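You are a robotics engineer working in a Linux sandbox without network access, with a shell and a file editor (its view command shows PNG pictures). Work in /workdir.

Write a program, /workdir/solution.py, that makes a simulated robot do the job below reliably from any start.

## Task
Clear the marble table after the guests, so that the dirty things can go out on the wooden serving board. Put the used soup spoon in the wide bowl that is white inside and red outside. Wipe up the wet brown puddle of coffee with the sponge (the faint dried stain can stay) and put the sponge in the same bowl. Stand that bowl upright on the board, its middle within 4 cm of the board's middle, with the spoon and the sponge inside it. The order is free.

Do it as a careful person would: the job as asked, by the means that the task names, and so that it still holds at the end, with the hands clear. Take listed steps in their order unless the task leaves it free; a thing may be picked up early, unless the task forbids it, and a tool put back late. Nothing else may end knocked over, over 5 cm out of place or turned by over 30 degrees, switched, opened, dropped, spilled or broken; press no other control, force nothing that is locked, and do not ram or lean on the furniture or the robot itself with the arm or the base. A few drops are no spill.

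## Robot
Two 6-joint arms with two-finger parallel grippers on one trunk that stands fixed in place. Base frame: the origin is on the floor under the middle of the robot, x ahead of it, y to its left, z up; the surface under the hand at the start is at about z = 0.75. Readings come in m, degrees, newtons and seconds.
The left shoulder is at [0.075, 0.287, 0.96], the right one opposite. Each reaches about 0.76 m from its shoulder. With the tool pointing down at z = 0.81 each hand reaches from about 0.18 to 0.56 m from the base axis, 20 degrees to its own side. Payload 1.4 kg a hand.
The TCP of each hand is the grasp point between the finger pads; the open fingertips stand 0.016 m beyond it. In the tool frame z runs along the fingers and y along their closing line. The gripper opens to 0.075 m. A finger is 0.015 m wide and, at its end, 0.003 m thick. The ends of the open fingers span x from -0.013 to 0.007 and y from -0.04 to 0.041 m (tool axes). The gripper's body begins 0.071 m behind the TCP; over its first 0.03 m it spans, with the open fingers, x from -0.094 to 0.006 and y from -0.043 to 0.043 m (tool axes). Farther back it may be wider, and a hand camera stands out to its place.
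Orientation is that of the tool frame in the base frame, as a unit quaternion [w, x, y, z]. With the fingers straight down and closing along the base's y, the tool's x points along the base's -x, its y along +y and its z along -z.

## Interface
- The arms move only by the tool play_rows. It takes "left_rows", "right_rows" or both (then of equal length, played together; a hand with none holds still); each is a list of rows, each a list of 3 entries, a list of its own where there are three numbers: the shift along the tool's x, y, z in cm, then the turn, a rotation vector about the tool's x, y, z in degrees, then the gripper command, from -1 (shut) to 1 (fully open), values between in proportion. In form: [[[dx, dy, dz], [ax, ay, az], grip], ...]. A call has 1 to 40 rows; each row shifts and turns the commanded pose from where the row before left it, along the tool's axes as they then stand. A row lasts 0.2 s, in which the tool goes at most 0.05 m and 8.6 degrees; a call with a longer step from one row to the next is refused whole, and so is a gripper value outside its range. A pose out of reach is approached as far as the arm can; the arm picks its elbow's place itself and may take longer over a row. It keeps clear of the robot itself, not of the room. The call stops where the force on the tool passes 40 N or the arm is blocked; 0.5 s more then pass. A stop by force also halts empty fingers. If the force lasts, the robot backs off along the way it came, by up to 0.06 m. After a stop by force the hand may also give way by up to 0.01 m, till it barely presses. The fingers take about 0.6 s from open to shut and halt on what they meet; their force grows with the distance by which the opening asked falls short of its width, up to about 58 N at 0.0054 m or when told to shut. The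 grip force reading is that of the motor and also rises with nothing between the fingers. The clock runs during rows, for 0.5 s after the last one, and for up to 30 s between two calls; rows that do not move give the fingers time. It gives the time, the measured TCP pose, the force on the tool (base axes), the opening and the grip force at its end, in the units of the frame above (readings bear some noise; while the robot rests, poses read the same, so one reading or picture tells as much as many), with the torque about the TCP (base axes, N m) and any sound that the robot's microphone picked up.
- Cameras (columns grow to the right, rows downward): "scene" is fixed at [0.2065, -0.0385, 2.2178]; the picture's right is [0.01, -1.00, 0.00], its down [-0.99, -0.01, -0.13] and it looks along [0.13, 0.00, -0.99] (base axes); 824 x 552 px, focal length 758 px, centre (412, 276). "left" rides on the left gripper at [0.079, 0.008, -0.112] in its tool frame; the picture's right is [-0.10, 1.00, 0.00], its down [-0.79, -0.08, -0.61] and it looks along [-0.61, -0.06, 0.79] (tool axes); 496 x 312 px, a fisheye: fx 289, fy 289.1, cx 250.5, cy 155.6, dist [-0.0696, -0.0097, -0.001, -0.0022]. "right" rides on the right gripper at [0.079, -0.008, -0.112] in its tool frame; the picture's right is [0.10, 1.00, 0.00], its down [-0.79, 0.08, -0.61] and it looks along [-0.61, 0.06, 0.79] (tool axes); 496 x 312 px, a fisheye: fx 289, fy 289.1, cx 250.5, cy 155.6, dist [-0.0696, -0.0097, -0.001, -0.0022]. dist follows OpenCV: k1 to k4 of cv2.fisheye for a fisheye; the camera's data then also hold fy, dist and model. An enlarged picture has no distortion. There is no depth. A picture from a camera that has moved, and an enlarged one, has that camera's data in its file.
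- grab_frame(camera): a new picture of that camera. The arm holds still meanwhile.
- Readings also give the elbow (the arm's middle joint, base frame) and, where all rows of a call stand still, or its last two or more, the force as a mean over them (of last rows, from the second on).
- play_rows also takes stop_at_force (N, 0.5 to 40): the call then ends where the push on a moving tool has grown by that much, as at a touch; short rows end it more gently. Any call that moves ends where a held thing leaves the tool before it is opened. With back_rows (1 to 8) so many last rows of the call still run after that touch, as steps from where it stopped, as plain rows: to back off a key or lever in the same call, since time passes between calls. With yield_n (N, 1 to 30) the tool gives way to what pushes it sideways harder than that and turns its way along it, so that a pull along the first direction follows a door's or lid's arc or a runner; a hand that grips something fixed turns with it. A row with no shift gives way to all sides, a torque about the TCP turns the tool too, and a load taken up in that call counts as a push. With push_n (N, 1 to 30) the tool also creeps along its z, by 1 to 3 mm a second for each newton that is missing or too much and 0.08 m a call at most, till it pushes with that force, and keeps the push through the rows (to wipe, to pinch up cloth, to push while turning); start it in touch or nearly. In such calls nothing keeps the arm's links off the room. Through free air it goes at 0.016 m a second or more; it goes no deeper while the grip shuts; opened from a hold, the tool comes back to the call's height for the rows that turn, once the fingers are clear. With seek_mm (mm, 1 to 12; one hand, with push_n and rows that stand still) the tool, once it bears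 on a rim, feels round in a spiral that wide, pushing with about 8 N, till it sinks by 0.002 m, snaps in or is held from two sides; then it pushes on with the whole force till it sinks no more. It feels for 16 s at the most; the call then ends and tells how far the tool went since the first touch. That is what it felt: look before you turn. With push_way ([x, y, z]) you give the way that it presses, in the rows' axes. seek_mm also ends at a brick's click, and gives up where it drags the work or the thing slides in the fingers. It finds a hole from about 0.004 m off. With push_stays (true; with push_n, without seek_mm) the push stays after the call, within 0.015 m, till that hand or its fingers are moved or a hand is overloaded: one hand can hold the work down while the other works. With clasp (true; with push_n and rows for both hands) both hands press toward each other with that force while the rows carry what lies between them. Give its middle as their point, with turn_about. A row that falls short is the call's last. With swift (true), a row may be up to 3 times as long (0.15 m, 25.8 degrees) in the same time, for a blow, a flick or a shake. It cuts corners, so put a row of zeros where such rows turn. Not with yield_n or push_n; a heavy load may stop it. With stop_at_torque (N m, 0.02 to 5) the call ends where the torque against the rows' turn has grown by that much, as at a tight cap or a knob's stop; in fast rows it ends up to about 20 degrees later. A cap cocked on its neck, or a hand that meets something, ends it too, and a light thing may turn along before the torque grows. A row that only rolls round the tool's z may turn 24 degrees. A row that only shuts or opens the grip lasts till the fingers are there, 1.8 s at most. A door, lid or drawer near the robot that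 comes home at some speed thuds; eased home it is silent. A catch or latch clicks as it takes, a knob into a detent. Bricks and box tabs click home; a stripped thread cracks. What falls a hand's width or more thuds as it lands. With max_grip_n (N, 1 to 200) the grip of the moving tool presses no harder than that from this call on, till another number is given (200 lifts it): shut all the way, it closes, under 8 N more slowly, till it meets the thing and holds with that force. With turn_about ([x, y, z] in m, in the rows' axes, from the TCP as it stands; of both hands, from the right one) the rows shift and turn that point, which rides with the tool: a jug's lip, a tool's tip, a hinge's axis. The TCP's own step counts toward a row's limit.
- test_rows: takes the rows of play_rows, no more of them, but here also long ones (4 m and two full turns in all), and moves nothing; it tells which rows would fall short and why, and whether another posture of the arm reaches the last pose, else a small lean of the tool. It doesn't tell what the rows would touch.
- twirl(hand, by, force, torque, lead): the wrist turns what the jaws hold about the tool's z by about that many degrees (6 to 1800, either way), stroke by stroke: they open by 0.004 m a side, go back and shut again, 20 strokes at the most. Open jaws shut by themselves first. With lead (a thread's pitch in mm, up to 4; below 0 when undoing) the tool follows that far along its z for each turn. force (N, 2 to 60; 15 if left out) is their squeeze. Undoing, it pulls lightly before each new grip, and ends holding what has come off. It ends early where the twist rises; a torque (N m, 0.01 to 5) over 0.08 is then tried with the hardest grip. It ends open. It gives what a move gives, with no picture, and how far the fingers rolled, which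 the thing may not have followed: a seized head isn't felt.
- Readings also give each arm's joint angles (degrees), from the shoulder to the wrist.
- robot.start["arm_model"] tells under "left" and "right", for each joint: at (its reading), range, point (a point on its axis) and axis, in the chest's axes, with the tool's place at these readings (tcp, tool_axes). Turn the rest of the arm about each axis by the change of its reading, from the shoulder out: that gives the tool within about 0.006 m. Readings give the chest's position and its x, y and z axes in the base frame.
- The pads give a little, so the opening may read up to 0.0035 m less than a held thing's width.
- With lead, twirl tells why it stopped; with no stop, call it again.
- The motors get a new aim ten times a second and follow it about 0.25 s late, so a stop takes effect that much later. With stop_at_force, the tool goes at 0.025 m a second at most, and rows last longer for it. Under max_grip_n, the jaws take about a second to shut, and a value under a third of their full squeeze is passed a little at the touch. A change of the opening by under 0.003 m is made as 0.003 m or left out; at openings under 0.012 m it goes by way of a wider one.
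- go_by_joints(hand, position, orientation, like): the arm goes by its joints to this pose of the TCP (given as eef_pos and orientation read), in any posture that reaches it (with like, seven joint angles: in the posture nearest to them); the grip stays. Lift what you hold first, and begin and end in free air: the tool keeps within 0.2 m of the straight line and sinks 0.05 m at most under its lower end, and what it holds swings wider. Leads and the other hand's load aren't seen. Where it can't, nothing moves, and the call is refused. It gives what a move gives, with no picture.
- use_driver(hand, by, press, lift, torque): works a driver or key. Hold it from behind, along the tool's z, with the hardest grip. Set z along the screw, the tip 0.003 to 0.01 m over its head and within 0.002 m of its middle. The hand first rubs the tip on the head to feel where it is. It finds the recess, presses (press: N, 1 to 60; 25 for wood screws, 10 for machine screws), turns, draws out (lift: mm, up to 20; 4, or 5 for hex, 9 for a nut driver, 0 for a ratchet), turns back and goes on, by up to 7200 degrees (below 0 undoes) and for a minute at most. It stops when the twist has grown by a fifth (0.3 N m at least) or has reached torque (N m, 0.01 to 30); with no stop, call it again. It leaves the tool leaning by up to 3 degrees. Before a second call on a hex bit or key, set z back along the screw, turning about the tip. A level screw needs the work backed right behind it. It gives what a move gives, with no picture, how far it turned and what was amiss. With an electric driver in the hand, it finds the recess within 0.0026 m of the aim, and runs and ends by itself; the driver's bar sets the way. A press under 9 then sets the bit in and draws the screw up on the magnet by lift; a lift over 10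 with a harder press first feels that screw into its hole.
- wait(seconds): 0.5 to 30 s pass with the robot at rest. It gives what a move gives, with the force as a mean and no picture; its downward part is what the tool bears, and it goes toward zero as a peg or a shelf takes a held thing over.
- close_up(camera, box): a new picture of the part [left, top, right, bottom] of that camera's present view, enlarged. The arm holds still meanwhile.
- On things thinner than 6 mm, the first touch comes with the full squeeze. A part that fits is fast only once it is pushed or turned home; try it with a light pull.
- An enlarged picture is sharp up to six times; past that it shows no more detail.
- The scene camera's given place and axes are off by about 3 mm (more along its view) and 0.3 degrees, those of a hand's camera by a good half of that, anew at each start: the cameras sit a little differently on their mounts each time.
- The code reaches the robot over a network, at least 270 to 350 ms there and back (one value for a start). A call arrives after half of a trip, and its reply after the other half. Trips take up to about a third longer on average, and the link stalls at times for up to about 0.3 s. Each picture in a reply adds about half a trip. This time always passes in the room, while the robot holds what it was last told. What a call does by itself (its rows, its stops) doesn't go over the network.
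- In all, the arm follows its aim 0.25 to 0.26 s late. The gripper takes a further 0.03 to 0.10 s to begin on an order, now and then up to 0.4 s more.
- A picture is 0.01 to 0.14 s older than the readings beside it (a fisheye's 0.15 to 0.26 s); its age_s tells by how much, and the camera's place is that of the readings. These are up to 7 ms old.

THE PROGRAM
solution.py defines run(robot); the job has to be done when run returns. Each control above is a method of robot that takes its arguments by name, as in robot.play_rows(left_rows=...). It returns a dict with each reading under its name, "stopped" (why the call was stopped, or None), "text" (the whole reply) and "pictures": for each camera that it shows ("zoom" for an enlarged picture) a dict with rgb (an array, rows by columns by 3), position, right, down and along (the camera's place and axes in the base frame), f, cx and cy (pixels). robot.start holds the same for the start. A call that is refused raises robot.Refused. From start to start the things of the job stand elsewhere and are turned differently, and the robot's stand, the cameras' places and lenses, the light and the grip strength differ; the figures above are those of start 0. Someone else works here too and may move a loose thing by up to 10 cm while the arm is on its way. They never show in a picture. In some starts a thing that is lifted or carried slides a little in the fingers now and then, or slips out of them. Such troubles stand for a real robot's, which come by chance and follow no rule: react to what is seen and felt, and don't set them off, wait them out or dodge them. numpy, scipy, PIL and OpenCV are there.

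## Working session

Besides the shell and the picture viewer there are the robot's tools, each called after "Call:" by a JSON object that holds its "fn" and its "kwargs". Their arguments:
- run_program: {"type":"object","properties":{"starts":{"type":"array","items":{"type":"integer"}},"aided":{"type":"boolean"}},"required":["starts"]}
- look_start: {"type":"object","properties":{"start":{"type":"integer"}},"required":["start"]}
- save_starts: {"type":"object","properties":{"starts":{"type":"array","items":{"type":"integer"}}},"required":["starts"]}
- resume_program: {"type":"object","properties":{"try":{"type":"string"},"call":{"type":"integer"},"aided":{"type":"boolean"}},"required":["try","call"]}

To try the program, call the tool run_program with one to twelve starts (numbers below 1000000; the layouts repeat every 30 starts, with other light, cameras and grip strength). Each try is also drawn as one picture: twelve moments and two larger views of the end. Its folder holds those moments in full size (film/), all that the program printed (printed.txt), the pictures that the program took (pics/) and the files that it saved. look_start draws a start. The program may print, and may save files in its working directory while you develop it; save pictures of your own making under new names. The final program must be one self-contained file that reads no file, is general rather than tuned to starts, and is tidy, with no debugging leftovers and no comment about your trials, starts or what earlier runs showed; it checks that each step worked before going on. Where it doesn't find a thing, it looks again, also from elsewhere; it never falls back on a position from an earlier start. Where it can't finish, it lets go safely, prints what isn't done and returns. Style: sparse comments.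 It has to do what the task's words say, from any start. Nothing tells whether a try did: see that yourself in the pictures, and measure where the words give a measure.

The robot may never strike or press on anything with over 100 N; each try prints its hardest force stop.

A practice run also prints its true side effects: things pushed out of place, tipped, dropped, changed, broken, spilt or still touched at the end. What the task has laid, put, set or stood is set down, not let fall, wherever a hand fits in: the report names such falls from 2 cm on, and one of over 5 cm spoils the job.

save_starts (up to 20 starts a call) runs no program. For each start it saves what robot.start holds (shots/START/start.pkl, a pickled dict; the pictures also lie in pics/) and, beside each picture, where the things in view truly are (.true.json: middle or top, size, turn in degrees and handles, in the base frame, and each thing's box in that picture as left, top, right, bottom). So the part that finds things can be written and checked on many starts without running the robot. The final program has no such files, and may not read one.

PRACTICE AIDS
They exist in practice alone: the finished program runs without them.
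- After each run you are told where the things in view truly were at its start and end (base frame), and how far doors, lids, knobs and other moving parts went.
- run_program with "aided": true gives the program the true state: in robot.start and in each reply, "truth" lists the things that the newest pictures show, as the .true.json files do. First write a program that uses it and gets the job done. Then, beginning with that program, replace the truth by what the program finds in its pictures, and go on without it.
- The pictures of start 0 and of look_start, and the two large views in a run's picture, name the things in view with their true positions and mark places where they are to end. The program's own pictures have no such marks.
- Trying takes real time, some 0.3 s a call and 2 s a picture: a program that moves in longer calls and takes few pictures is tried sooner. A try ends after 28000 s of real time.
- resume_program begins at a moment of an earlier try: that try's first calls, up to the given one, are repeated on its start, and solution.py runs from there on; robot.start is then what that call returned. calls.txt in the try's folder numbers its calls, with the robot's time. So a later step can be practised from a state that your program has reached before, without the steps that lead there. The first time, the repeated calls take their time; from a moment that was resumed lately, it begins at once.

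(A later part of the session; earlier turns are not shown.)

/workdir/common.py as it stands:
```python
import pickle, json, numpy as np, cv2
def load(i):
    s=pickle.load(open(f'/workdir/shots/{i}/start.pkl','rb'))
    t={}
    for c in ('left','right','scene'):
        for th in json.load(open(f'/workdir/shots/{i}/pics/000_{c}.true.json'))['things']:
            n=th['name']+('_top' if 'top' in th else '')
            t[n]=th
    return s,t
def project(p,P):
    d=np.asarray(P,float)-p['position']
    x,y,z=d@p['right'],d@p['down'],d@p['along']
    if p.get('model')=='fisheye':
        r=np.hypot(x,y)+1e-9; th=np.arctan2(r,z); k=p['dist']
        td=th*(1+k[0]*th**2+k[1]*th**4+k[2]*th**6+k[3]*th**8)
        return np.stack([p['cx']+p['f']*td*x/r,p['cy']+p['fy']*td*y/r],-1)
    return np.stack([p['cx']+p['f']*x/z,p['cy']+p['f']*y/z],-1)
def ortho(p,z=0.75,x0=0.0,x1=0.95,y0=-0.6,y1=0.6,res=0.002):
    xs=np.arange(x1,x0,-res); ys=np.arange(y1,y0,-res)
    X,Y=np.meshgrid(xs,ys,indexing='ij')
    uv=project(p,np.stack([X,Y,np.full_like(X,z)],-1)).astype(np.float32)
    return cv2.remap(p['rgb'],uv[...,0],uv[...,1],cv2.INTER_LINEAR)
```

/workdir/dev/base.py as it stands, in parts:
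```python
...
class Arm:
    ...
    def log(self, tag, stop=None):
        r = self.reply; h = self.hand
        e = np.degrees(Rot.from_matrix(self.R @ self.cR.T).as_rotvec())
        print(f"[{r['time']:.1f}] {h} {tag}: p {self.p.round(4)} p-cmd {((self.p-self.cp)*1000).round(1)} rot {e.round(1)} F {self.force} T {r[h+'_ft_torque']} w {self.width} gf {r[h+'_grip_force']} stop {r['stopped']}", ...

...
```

View /workdir/view/z.png

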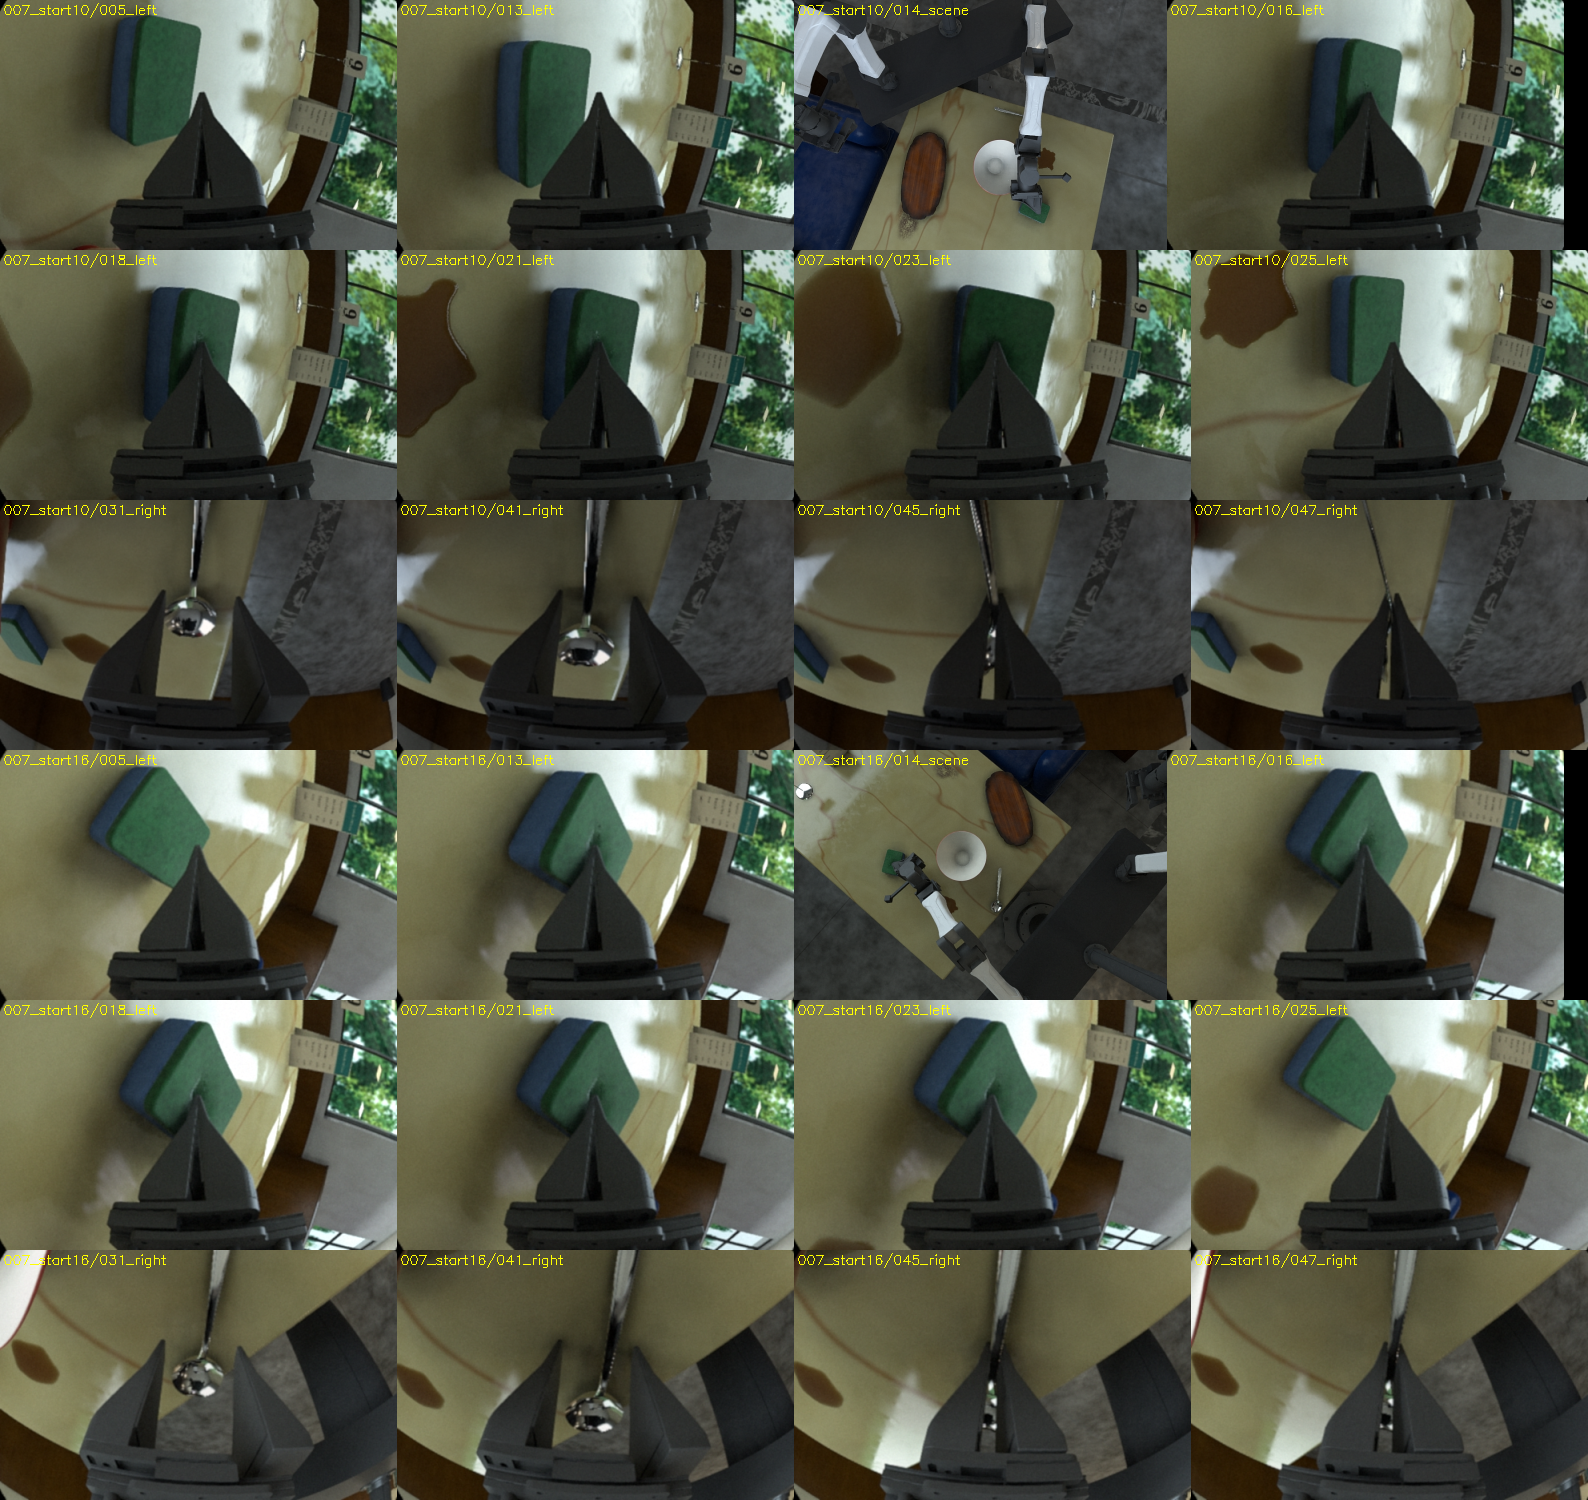

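```bash
cd /workdir; cat > t1.py <<'E'
from common import *
rows=[]
for i in (2,6,13,15):
    s,t=load(i)
    im=ortho(s['pictures']['scene'],z=0.755,x0=0.15,x1=0.95,y0=-0.45,y1=0.45,res=0.002).astype(np.float32)
    f=np.log(cv2.GaussianBlur(im,(0,0),0.7)+4)
    F=np.dstack([f[...,0]-f[...,1],f[...,2]-f[...,1],f[...,1]])
    m=np.median(F[125:325,75:375].reshape(-1,3),0); print(m); F-=m
    rows.append(np.hstack([im[...,::-1].astype(np.uint8)]+[cv2.applyColorMap(np.clip(128+F[...,k]*g,0,255).astype(np.uint8),cv2.COLORMAP_TURBO) for k,g in enumerate((160,160,100))]))
cv2.imwrite('view/z.png',np.vstack(rows))
E
python3 t1.py
```

```text
[ 0.10874271 -0.3420837   4.5320168 ]
[ 0.01209307 -0.25966358  4.447892  ]
[-0.04291677 -0.29014397  4.46504   ]
[ 0.01179433 -0.27860665  4.4512453 ]
```

View /workdir/view/z.png

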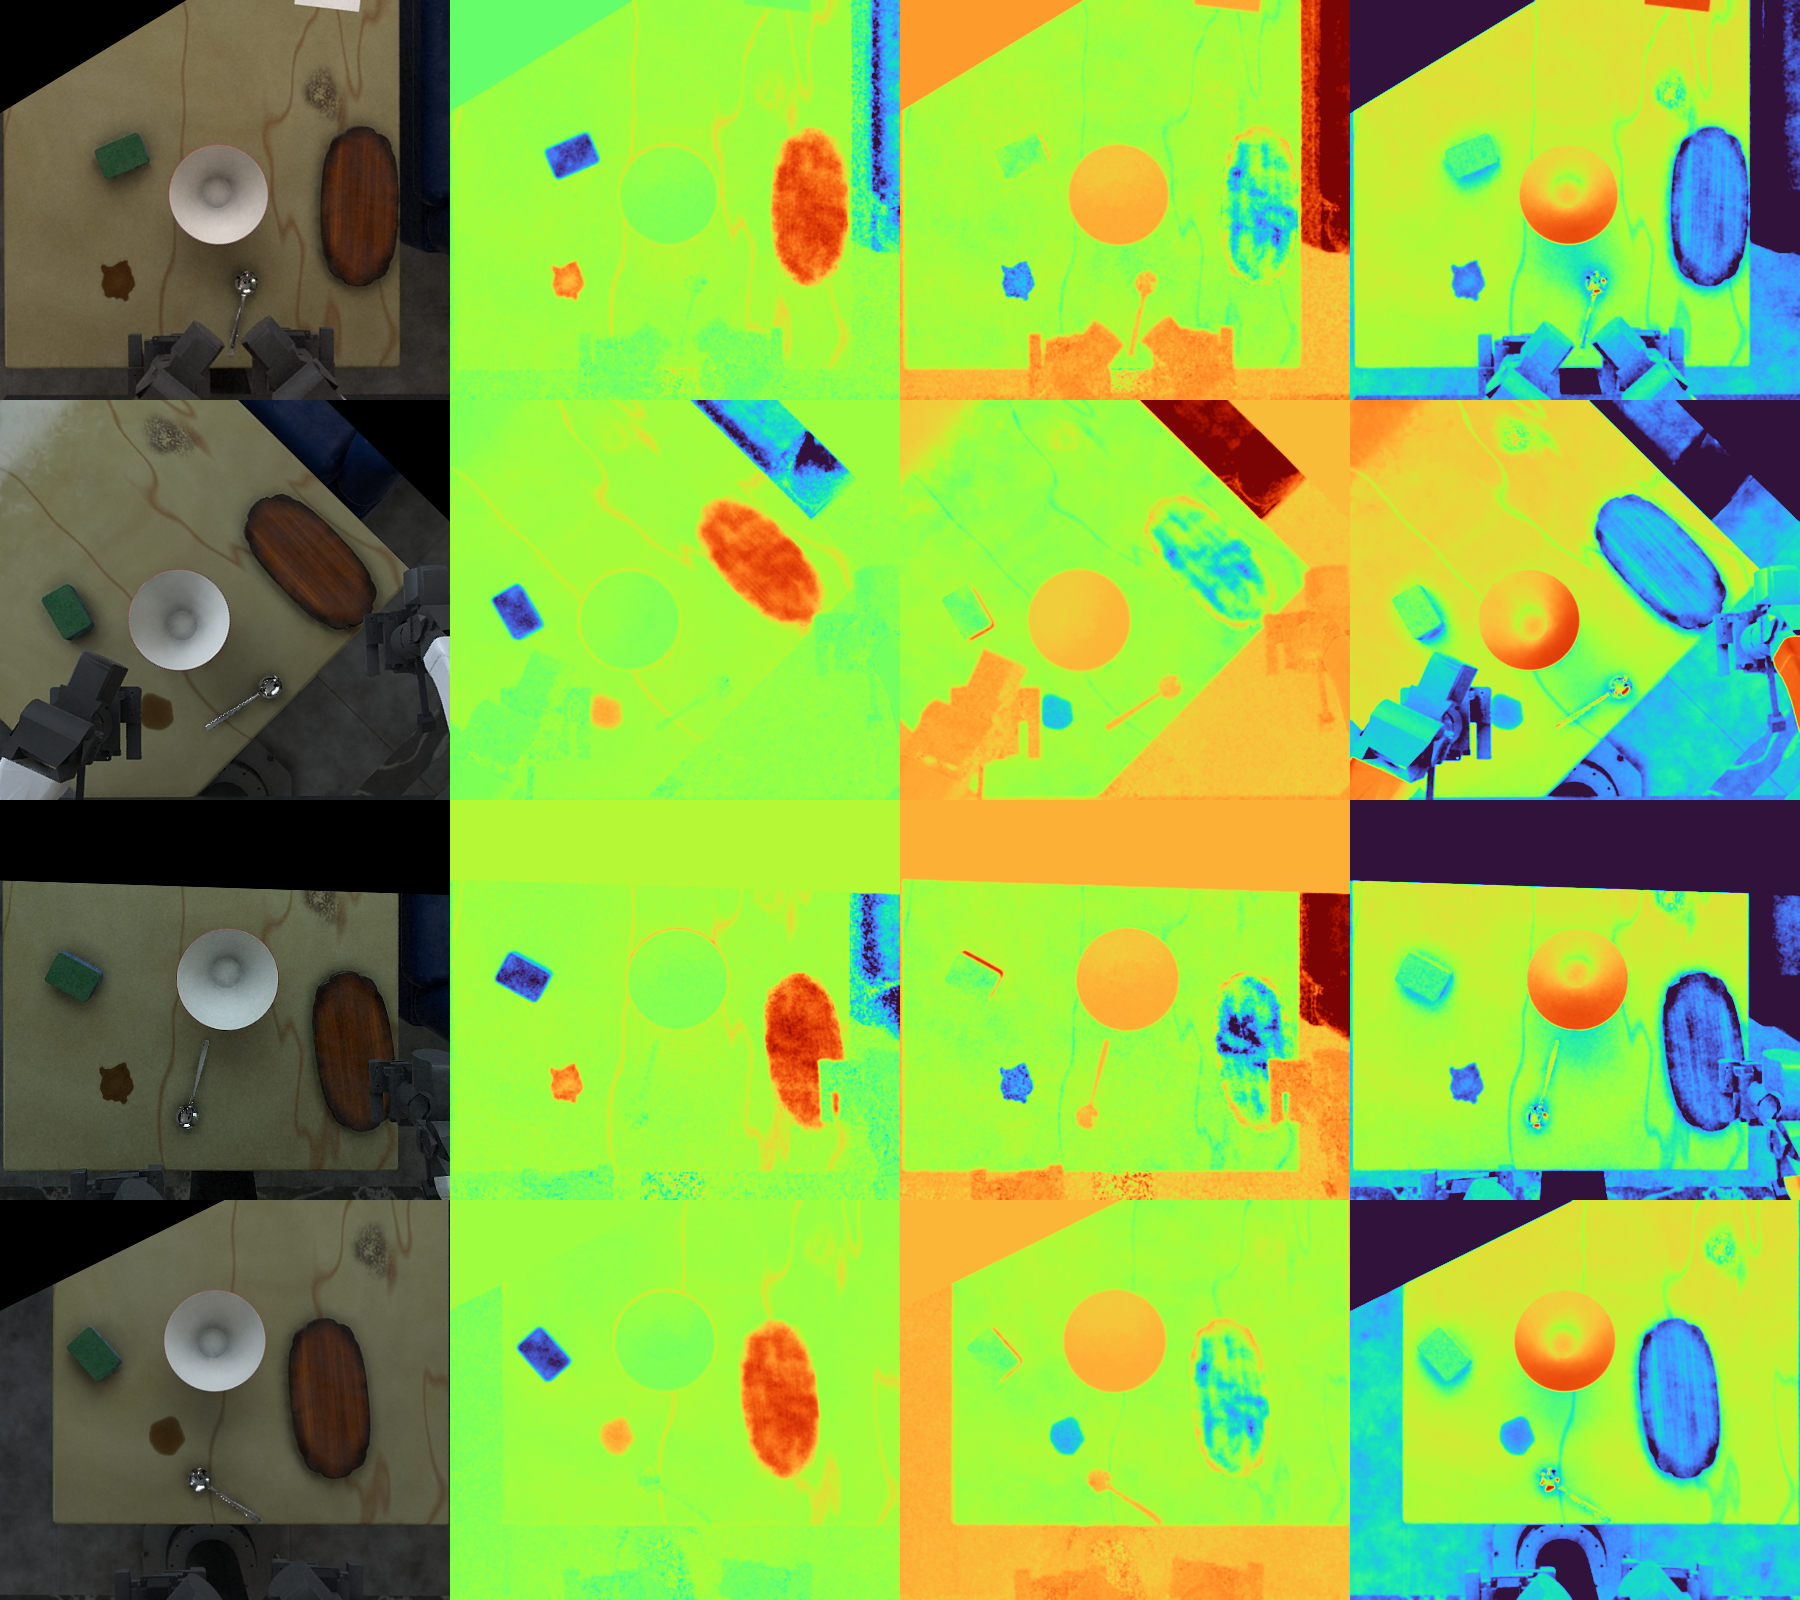

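Call:
{"fn": "save_starts", "kwargs": {"starts": [30,31,32,33,34,35,36,37,38,39,40,41,42,43,44,45,46,47,48,49]}}

```text
shots/30: start.pkl, pics/000_scene.true.json, pics/000_right.true.json, pics/000_left.true.json
shots/31: start.pkl, pics/000_scene.true.json, pics/000_right.true.json, pics/000_left.true.json
shots/32: start.pkl, pics/000_scene.true.json, pics/000_right.true.json, pics/000_left.true.json
shots/33: start.pkl, pics/000_scene.true.json, pics/000_right.true.json, pics/000_left.true.json
shots/34: start.pkl, pics/000_scene.true.json, pics/000_right.true.json, pics/000_left.true.json
shots/35: start.pkl, pics/000_scene.true.json, pics/000_right.true.json, pics/000_left.true.json
shots/36: start.pkl, pics/000_scene.true.json, pics/000_right.true.json, pics/000_left.true.json
shots/37: start.pkl, pics/000_scene.true.json, pics/000_right.true.json, pics/000_left.true.json
shots/38: start.pkl, pics/000_scene.true.json, pics/000_right.true.json, pics/000_left.true.json
shots/39: start.pkl, pics/000_scene.true.json, pics/000_right.true.json, pics/000_left.true.json
shots/40: start.pkl, pics/000_scene.true.json, pics/000_right.true.json, pics/000_left.true.json
shots/41: start.pkl, pics/000_scene.true.json, pics/000_right.true.json, pics/000_left.true.json
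shots/42: start.pkl, pics/000_scene.true.json, pics/000_right.true.json, pics/000_left.true.json
shots/43: start.pkl, pics/000_scene.true.json, pics/000_right.true.json, pics/000_left.true.json
shots/44: start.pkl, pics/000_scene.true.json, pics/000_right.true.json, pics/000_left.true.json
shots/45: start.pkl, pics/000_scene.true.json, pics/000_right.true.json, pics/000_left.true.json
shots/46: start.pkl, pics/000_scene.true.json, pics/000_right.true.json, pics/000_left.true.json
shots/47: start.pkl, pics/000_scene.true.json, pics/000_right.true.json, pics/000_left.true.json
shots/48: start.pkl, pics/000_scene.true.json, pics/000_right.true.json, pics/000_left.true.json
shots/49: start.pkl, pics/000_scene.true.json, pics/000_right.true.json, pics/000_left.true.json
```

Call:
{"fn": "save_starts", "kwargs": {"starts": [60,61,62,63,64,65,66,67,68,69,70,71,72,73,74,75,76,77,78,79]}}

```text
shots/60: start.pkl, pics/000_scene.true.json, pics/000_right.true.json, pics/000_left.true.json
shots/61: start.pkl, pics/000_scene.true.json, pics/000_right.true.json, pics/000_left.true.json
shots/62: start.pkl, pics/000_scene.true.json, pics/000_right.true.json, pics/000_left.true.json
shots/63: start.pkl, pics/000_scene.true.json, pics/000_right.true.json, pics/000_left.true.json
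shots/64: start.pkl, pics/000_scene.true.json, pics/000_right.true.json, pics/000_left.true.json
shots/65: start.pkl, pics/000_scene.true.json, pics/000_right.true.json, pics/000_left.true.json
shots/66: start.pkl, pics/000_scene.true.json, pics/000_right.true.json, pics/000_left.true.json
shots/67: start.pkl, pics/000_scene.true.json, pics/000_right.true.json, pics/000_left.true.json
shots/68: start.pkl, pics/000_scene.true.json, pics/000_right.true.json, pics/000_left.true.json
shots/69: start.pkl, pics/000_scene.true.json, pics/000_right.true.json, pics/000_left.true.json
shots/70: start.pkl, pics/000_scene.true.json, pics/000_right.true.json, pics/000_left.true.json
shots/71: start.pkl, pics/000_scene.true.json, pics/000_right.true.json, pics/000_left.true.json
shots/72: start.pkl, pics/000_scene.true.json, pics/000_right.true.json, pics/000_left.true.json
shots/73: start.pkl, pics/000_scene.true.json, pics/000_right.true.json, pics/000_left.true.json
shots/74: start.pkl, pics/000_scene.true.json, pics/000_right.true.json, pics/000_left.true.json
shots/75: start.pkl, pics/000_scene.true.json, pics/000_right.true.json, pics/000_left.true.json
shots/76: start.pkl, pics/000_scene.true.json, pics/000_right.true.json, pics/000_left.true.json
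shots/77: start.pkl, pics/000_scene.true.json, pics/000_right.true.json, pics/000_left.true.json
shots/78: start.pkl, pics/000_scene.true.json, pics/000_right.true.json, pics/000_left.true.json
shots/79: start.pkl, pics/000_scene.true.json, pics/000_right.true.json, pics/000_left.true.json
```

```bash
cd /workdir; python3 -c "
from common import *
ims=[]
for i in list(range(30,50))+list(range(60,80)):
    s,t=load(i); p=s['pictures']['scene']
    if i%30 in (0,1,6,10,12): print(i,p['position'],p['f'],t['noodle bowl']['centre'],t['sponge']['centre'],t['soup spoon']['centre'],s['left_eef_pos'],s['right_eef_pos'])
    im=ortho(p,res=0.005)[...,::-1].copy()
    cv2.putText(im,str(i),(5,15),0,0.5,(0,255,255),1)
    ims.append(im)
cv2.imwrite('view/z.png',np.vstack([np.hstack(ims[k:k+8]) for k in range(0,40,8)]))
"
```

```text
30 [ 0.5833 -0.1412  1.8514] 739.1 [0.596, -0.012, 0.792] [0.676, 0.177, 0.766] [0.303, 0.024, 0.759] [0.2985, 0.1492, 1.0263] [0.2465, -0.1199, 1.0258]
31 [ 0.5376 -0.0879  1.8714] 749.2 [0.628, 0.006, 0.792] [0.688, 0.264, 0.766] [0.352, 0.027, 0.759] [0.2817, 0.1761, 1.0261] [0.2554, -0.0974, 1.0264]
36 [0.8379 0.1634 2.0975] 758.3 [0.499, 0.084, 0.792] [0.525, 0.309, 0.766] [0.339, -0.037, 0.759] [0.2992, 0.15, 1.0265] [0.2598, -0.0795, 1.0265]
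40 [ 0.6479 -0.1223  1.7934] 634.9 [0.497, -0.087, 0.792] [0.699, -0.035, 0.766] [0.358, 0.082, 0.759] [0.2643, 0.0714, 1.0253] [0.291, -0.1616, 1.026]
42 [0.7519 0.0686 1.7686] 577.9 [0.545, 0.028, 0.792] [0.476, 0.289, 0.766] [0.399, -0.092, 0.759] [0.2896, 0.1658, 1.0258] [0.2606, -0.0836, 1.0268]
60 [ 0.6099 -0.004   1.8508] 566.9 [0.596, -0.012, 0.792] [0.676, 0.177, 0.766] [0.303, 0.024, 0.759] [0.2568, 0.0899, 1.0268] [0.2599, -0.0862, 1.0259]
61 [0.6145 0.0587 1.8626] 580.9 [0.628, 0.006, 0.792] [0.688, 0.264, 0.766] [0.352, 0.027, 0.759] [0.2803, 0.183, 1.0254] [0.2625, -0.0755, 1.0256]
66 [ 0.2794 -0.1696  1.7858] 601.9 [0.499, 0.083, 0.792] [0.525, 0.309, 0.766] [0.339, -0.037, 0.759] [0.2857, 0.1704, 1.0262] [0.3977, -0.2997, 0.8845]
70 [ 0.7527 -0.1313  2.1272] 758.3 [0.497, -0.087, 0.792] [0.699, -0.035, 0.766] [0.358, 0.082, 0.759] [0.2611, 0.0832, 1.0264] [0.2933, -0.1568, 1.026]
72 [0.7536 0.1148 1.762 ] 605.0 [0.545, 0.028, 0.792] [0.476, 0.289, 0.766] [0.399, -0.092, 0.759] [0.2786, 0.1793, 1.0263] [0.2614, -0.0806, 1.0271]
```

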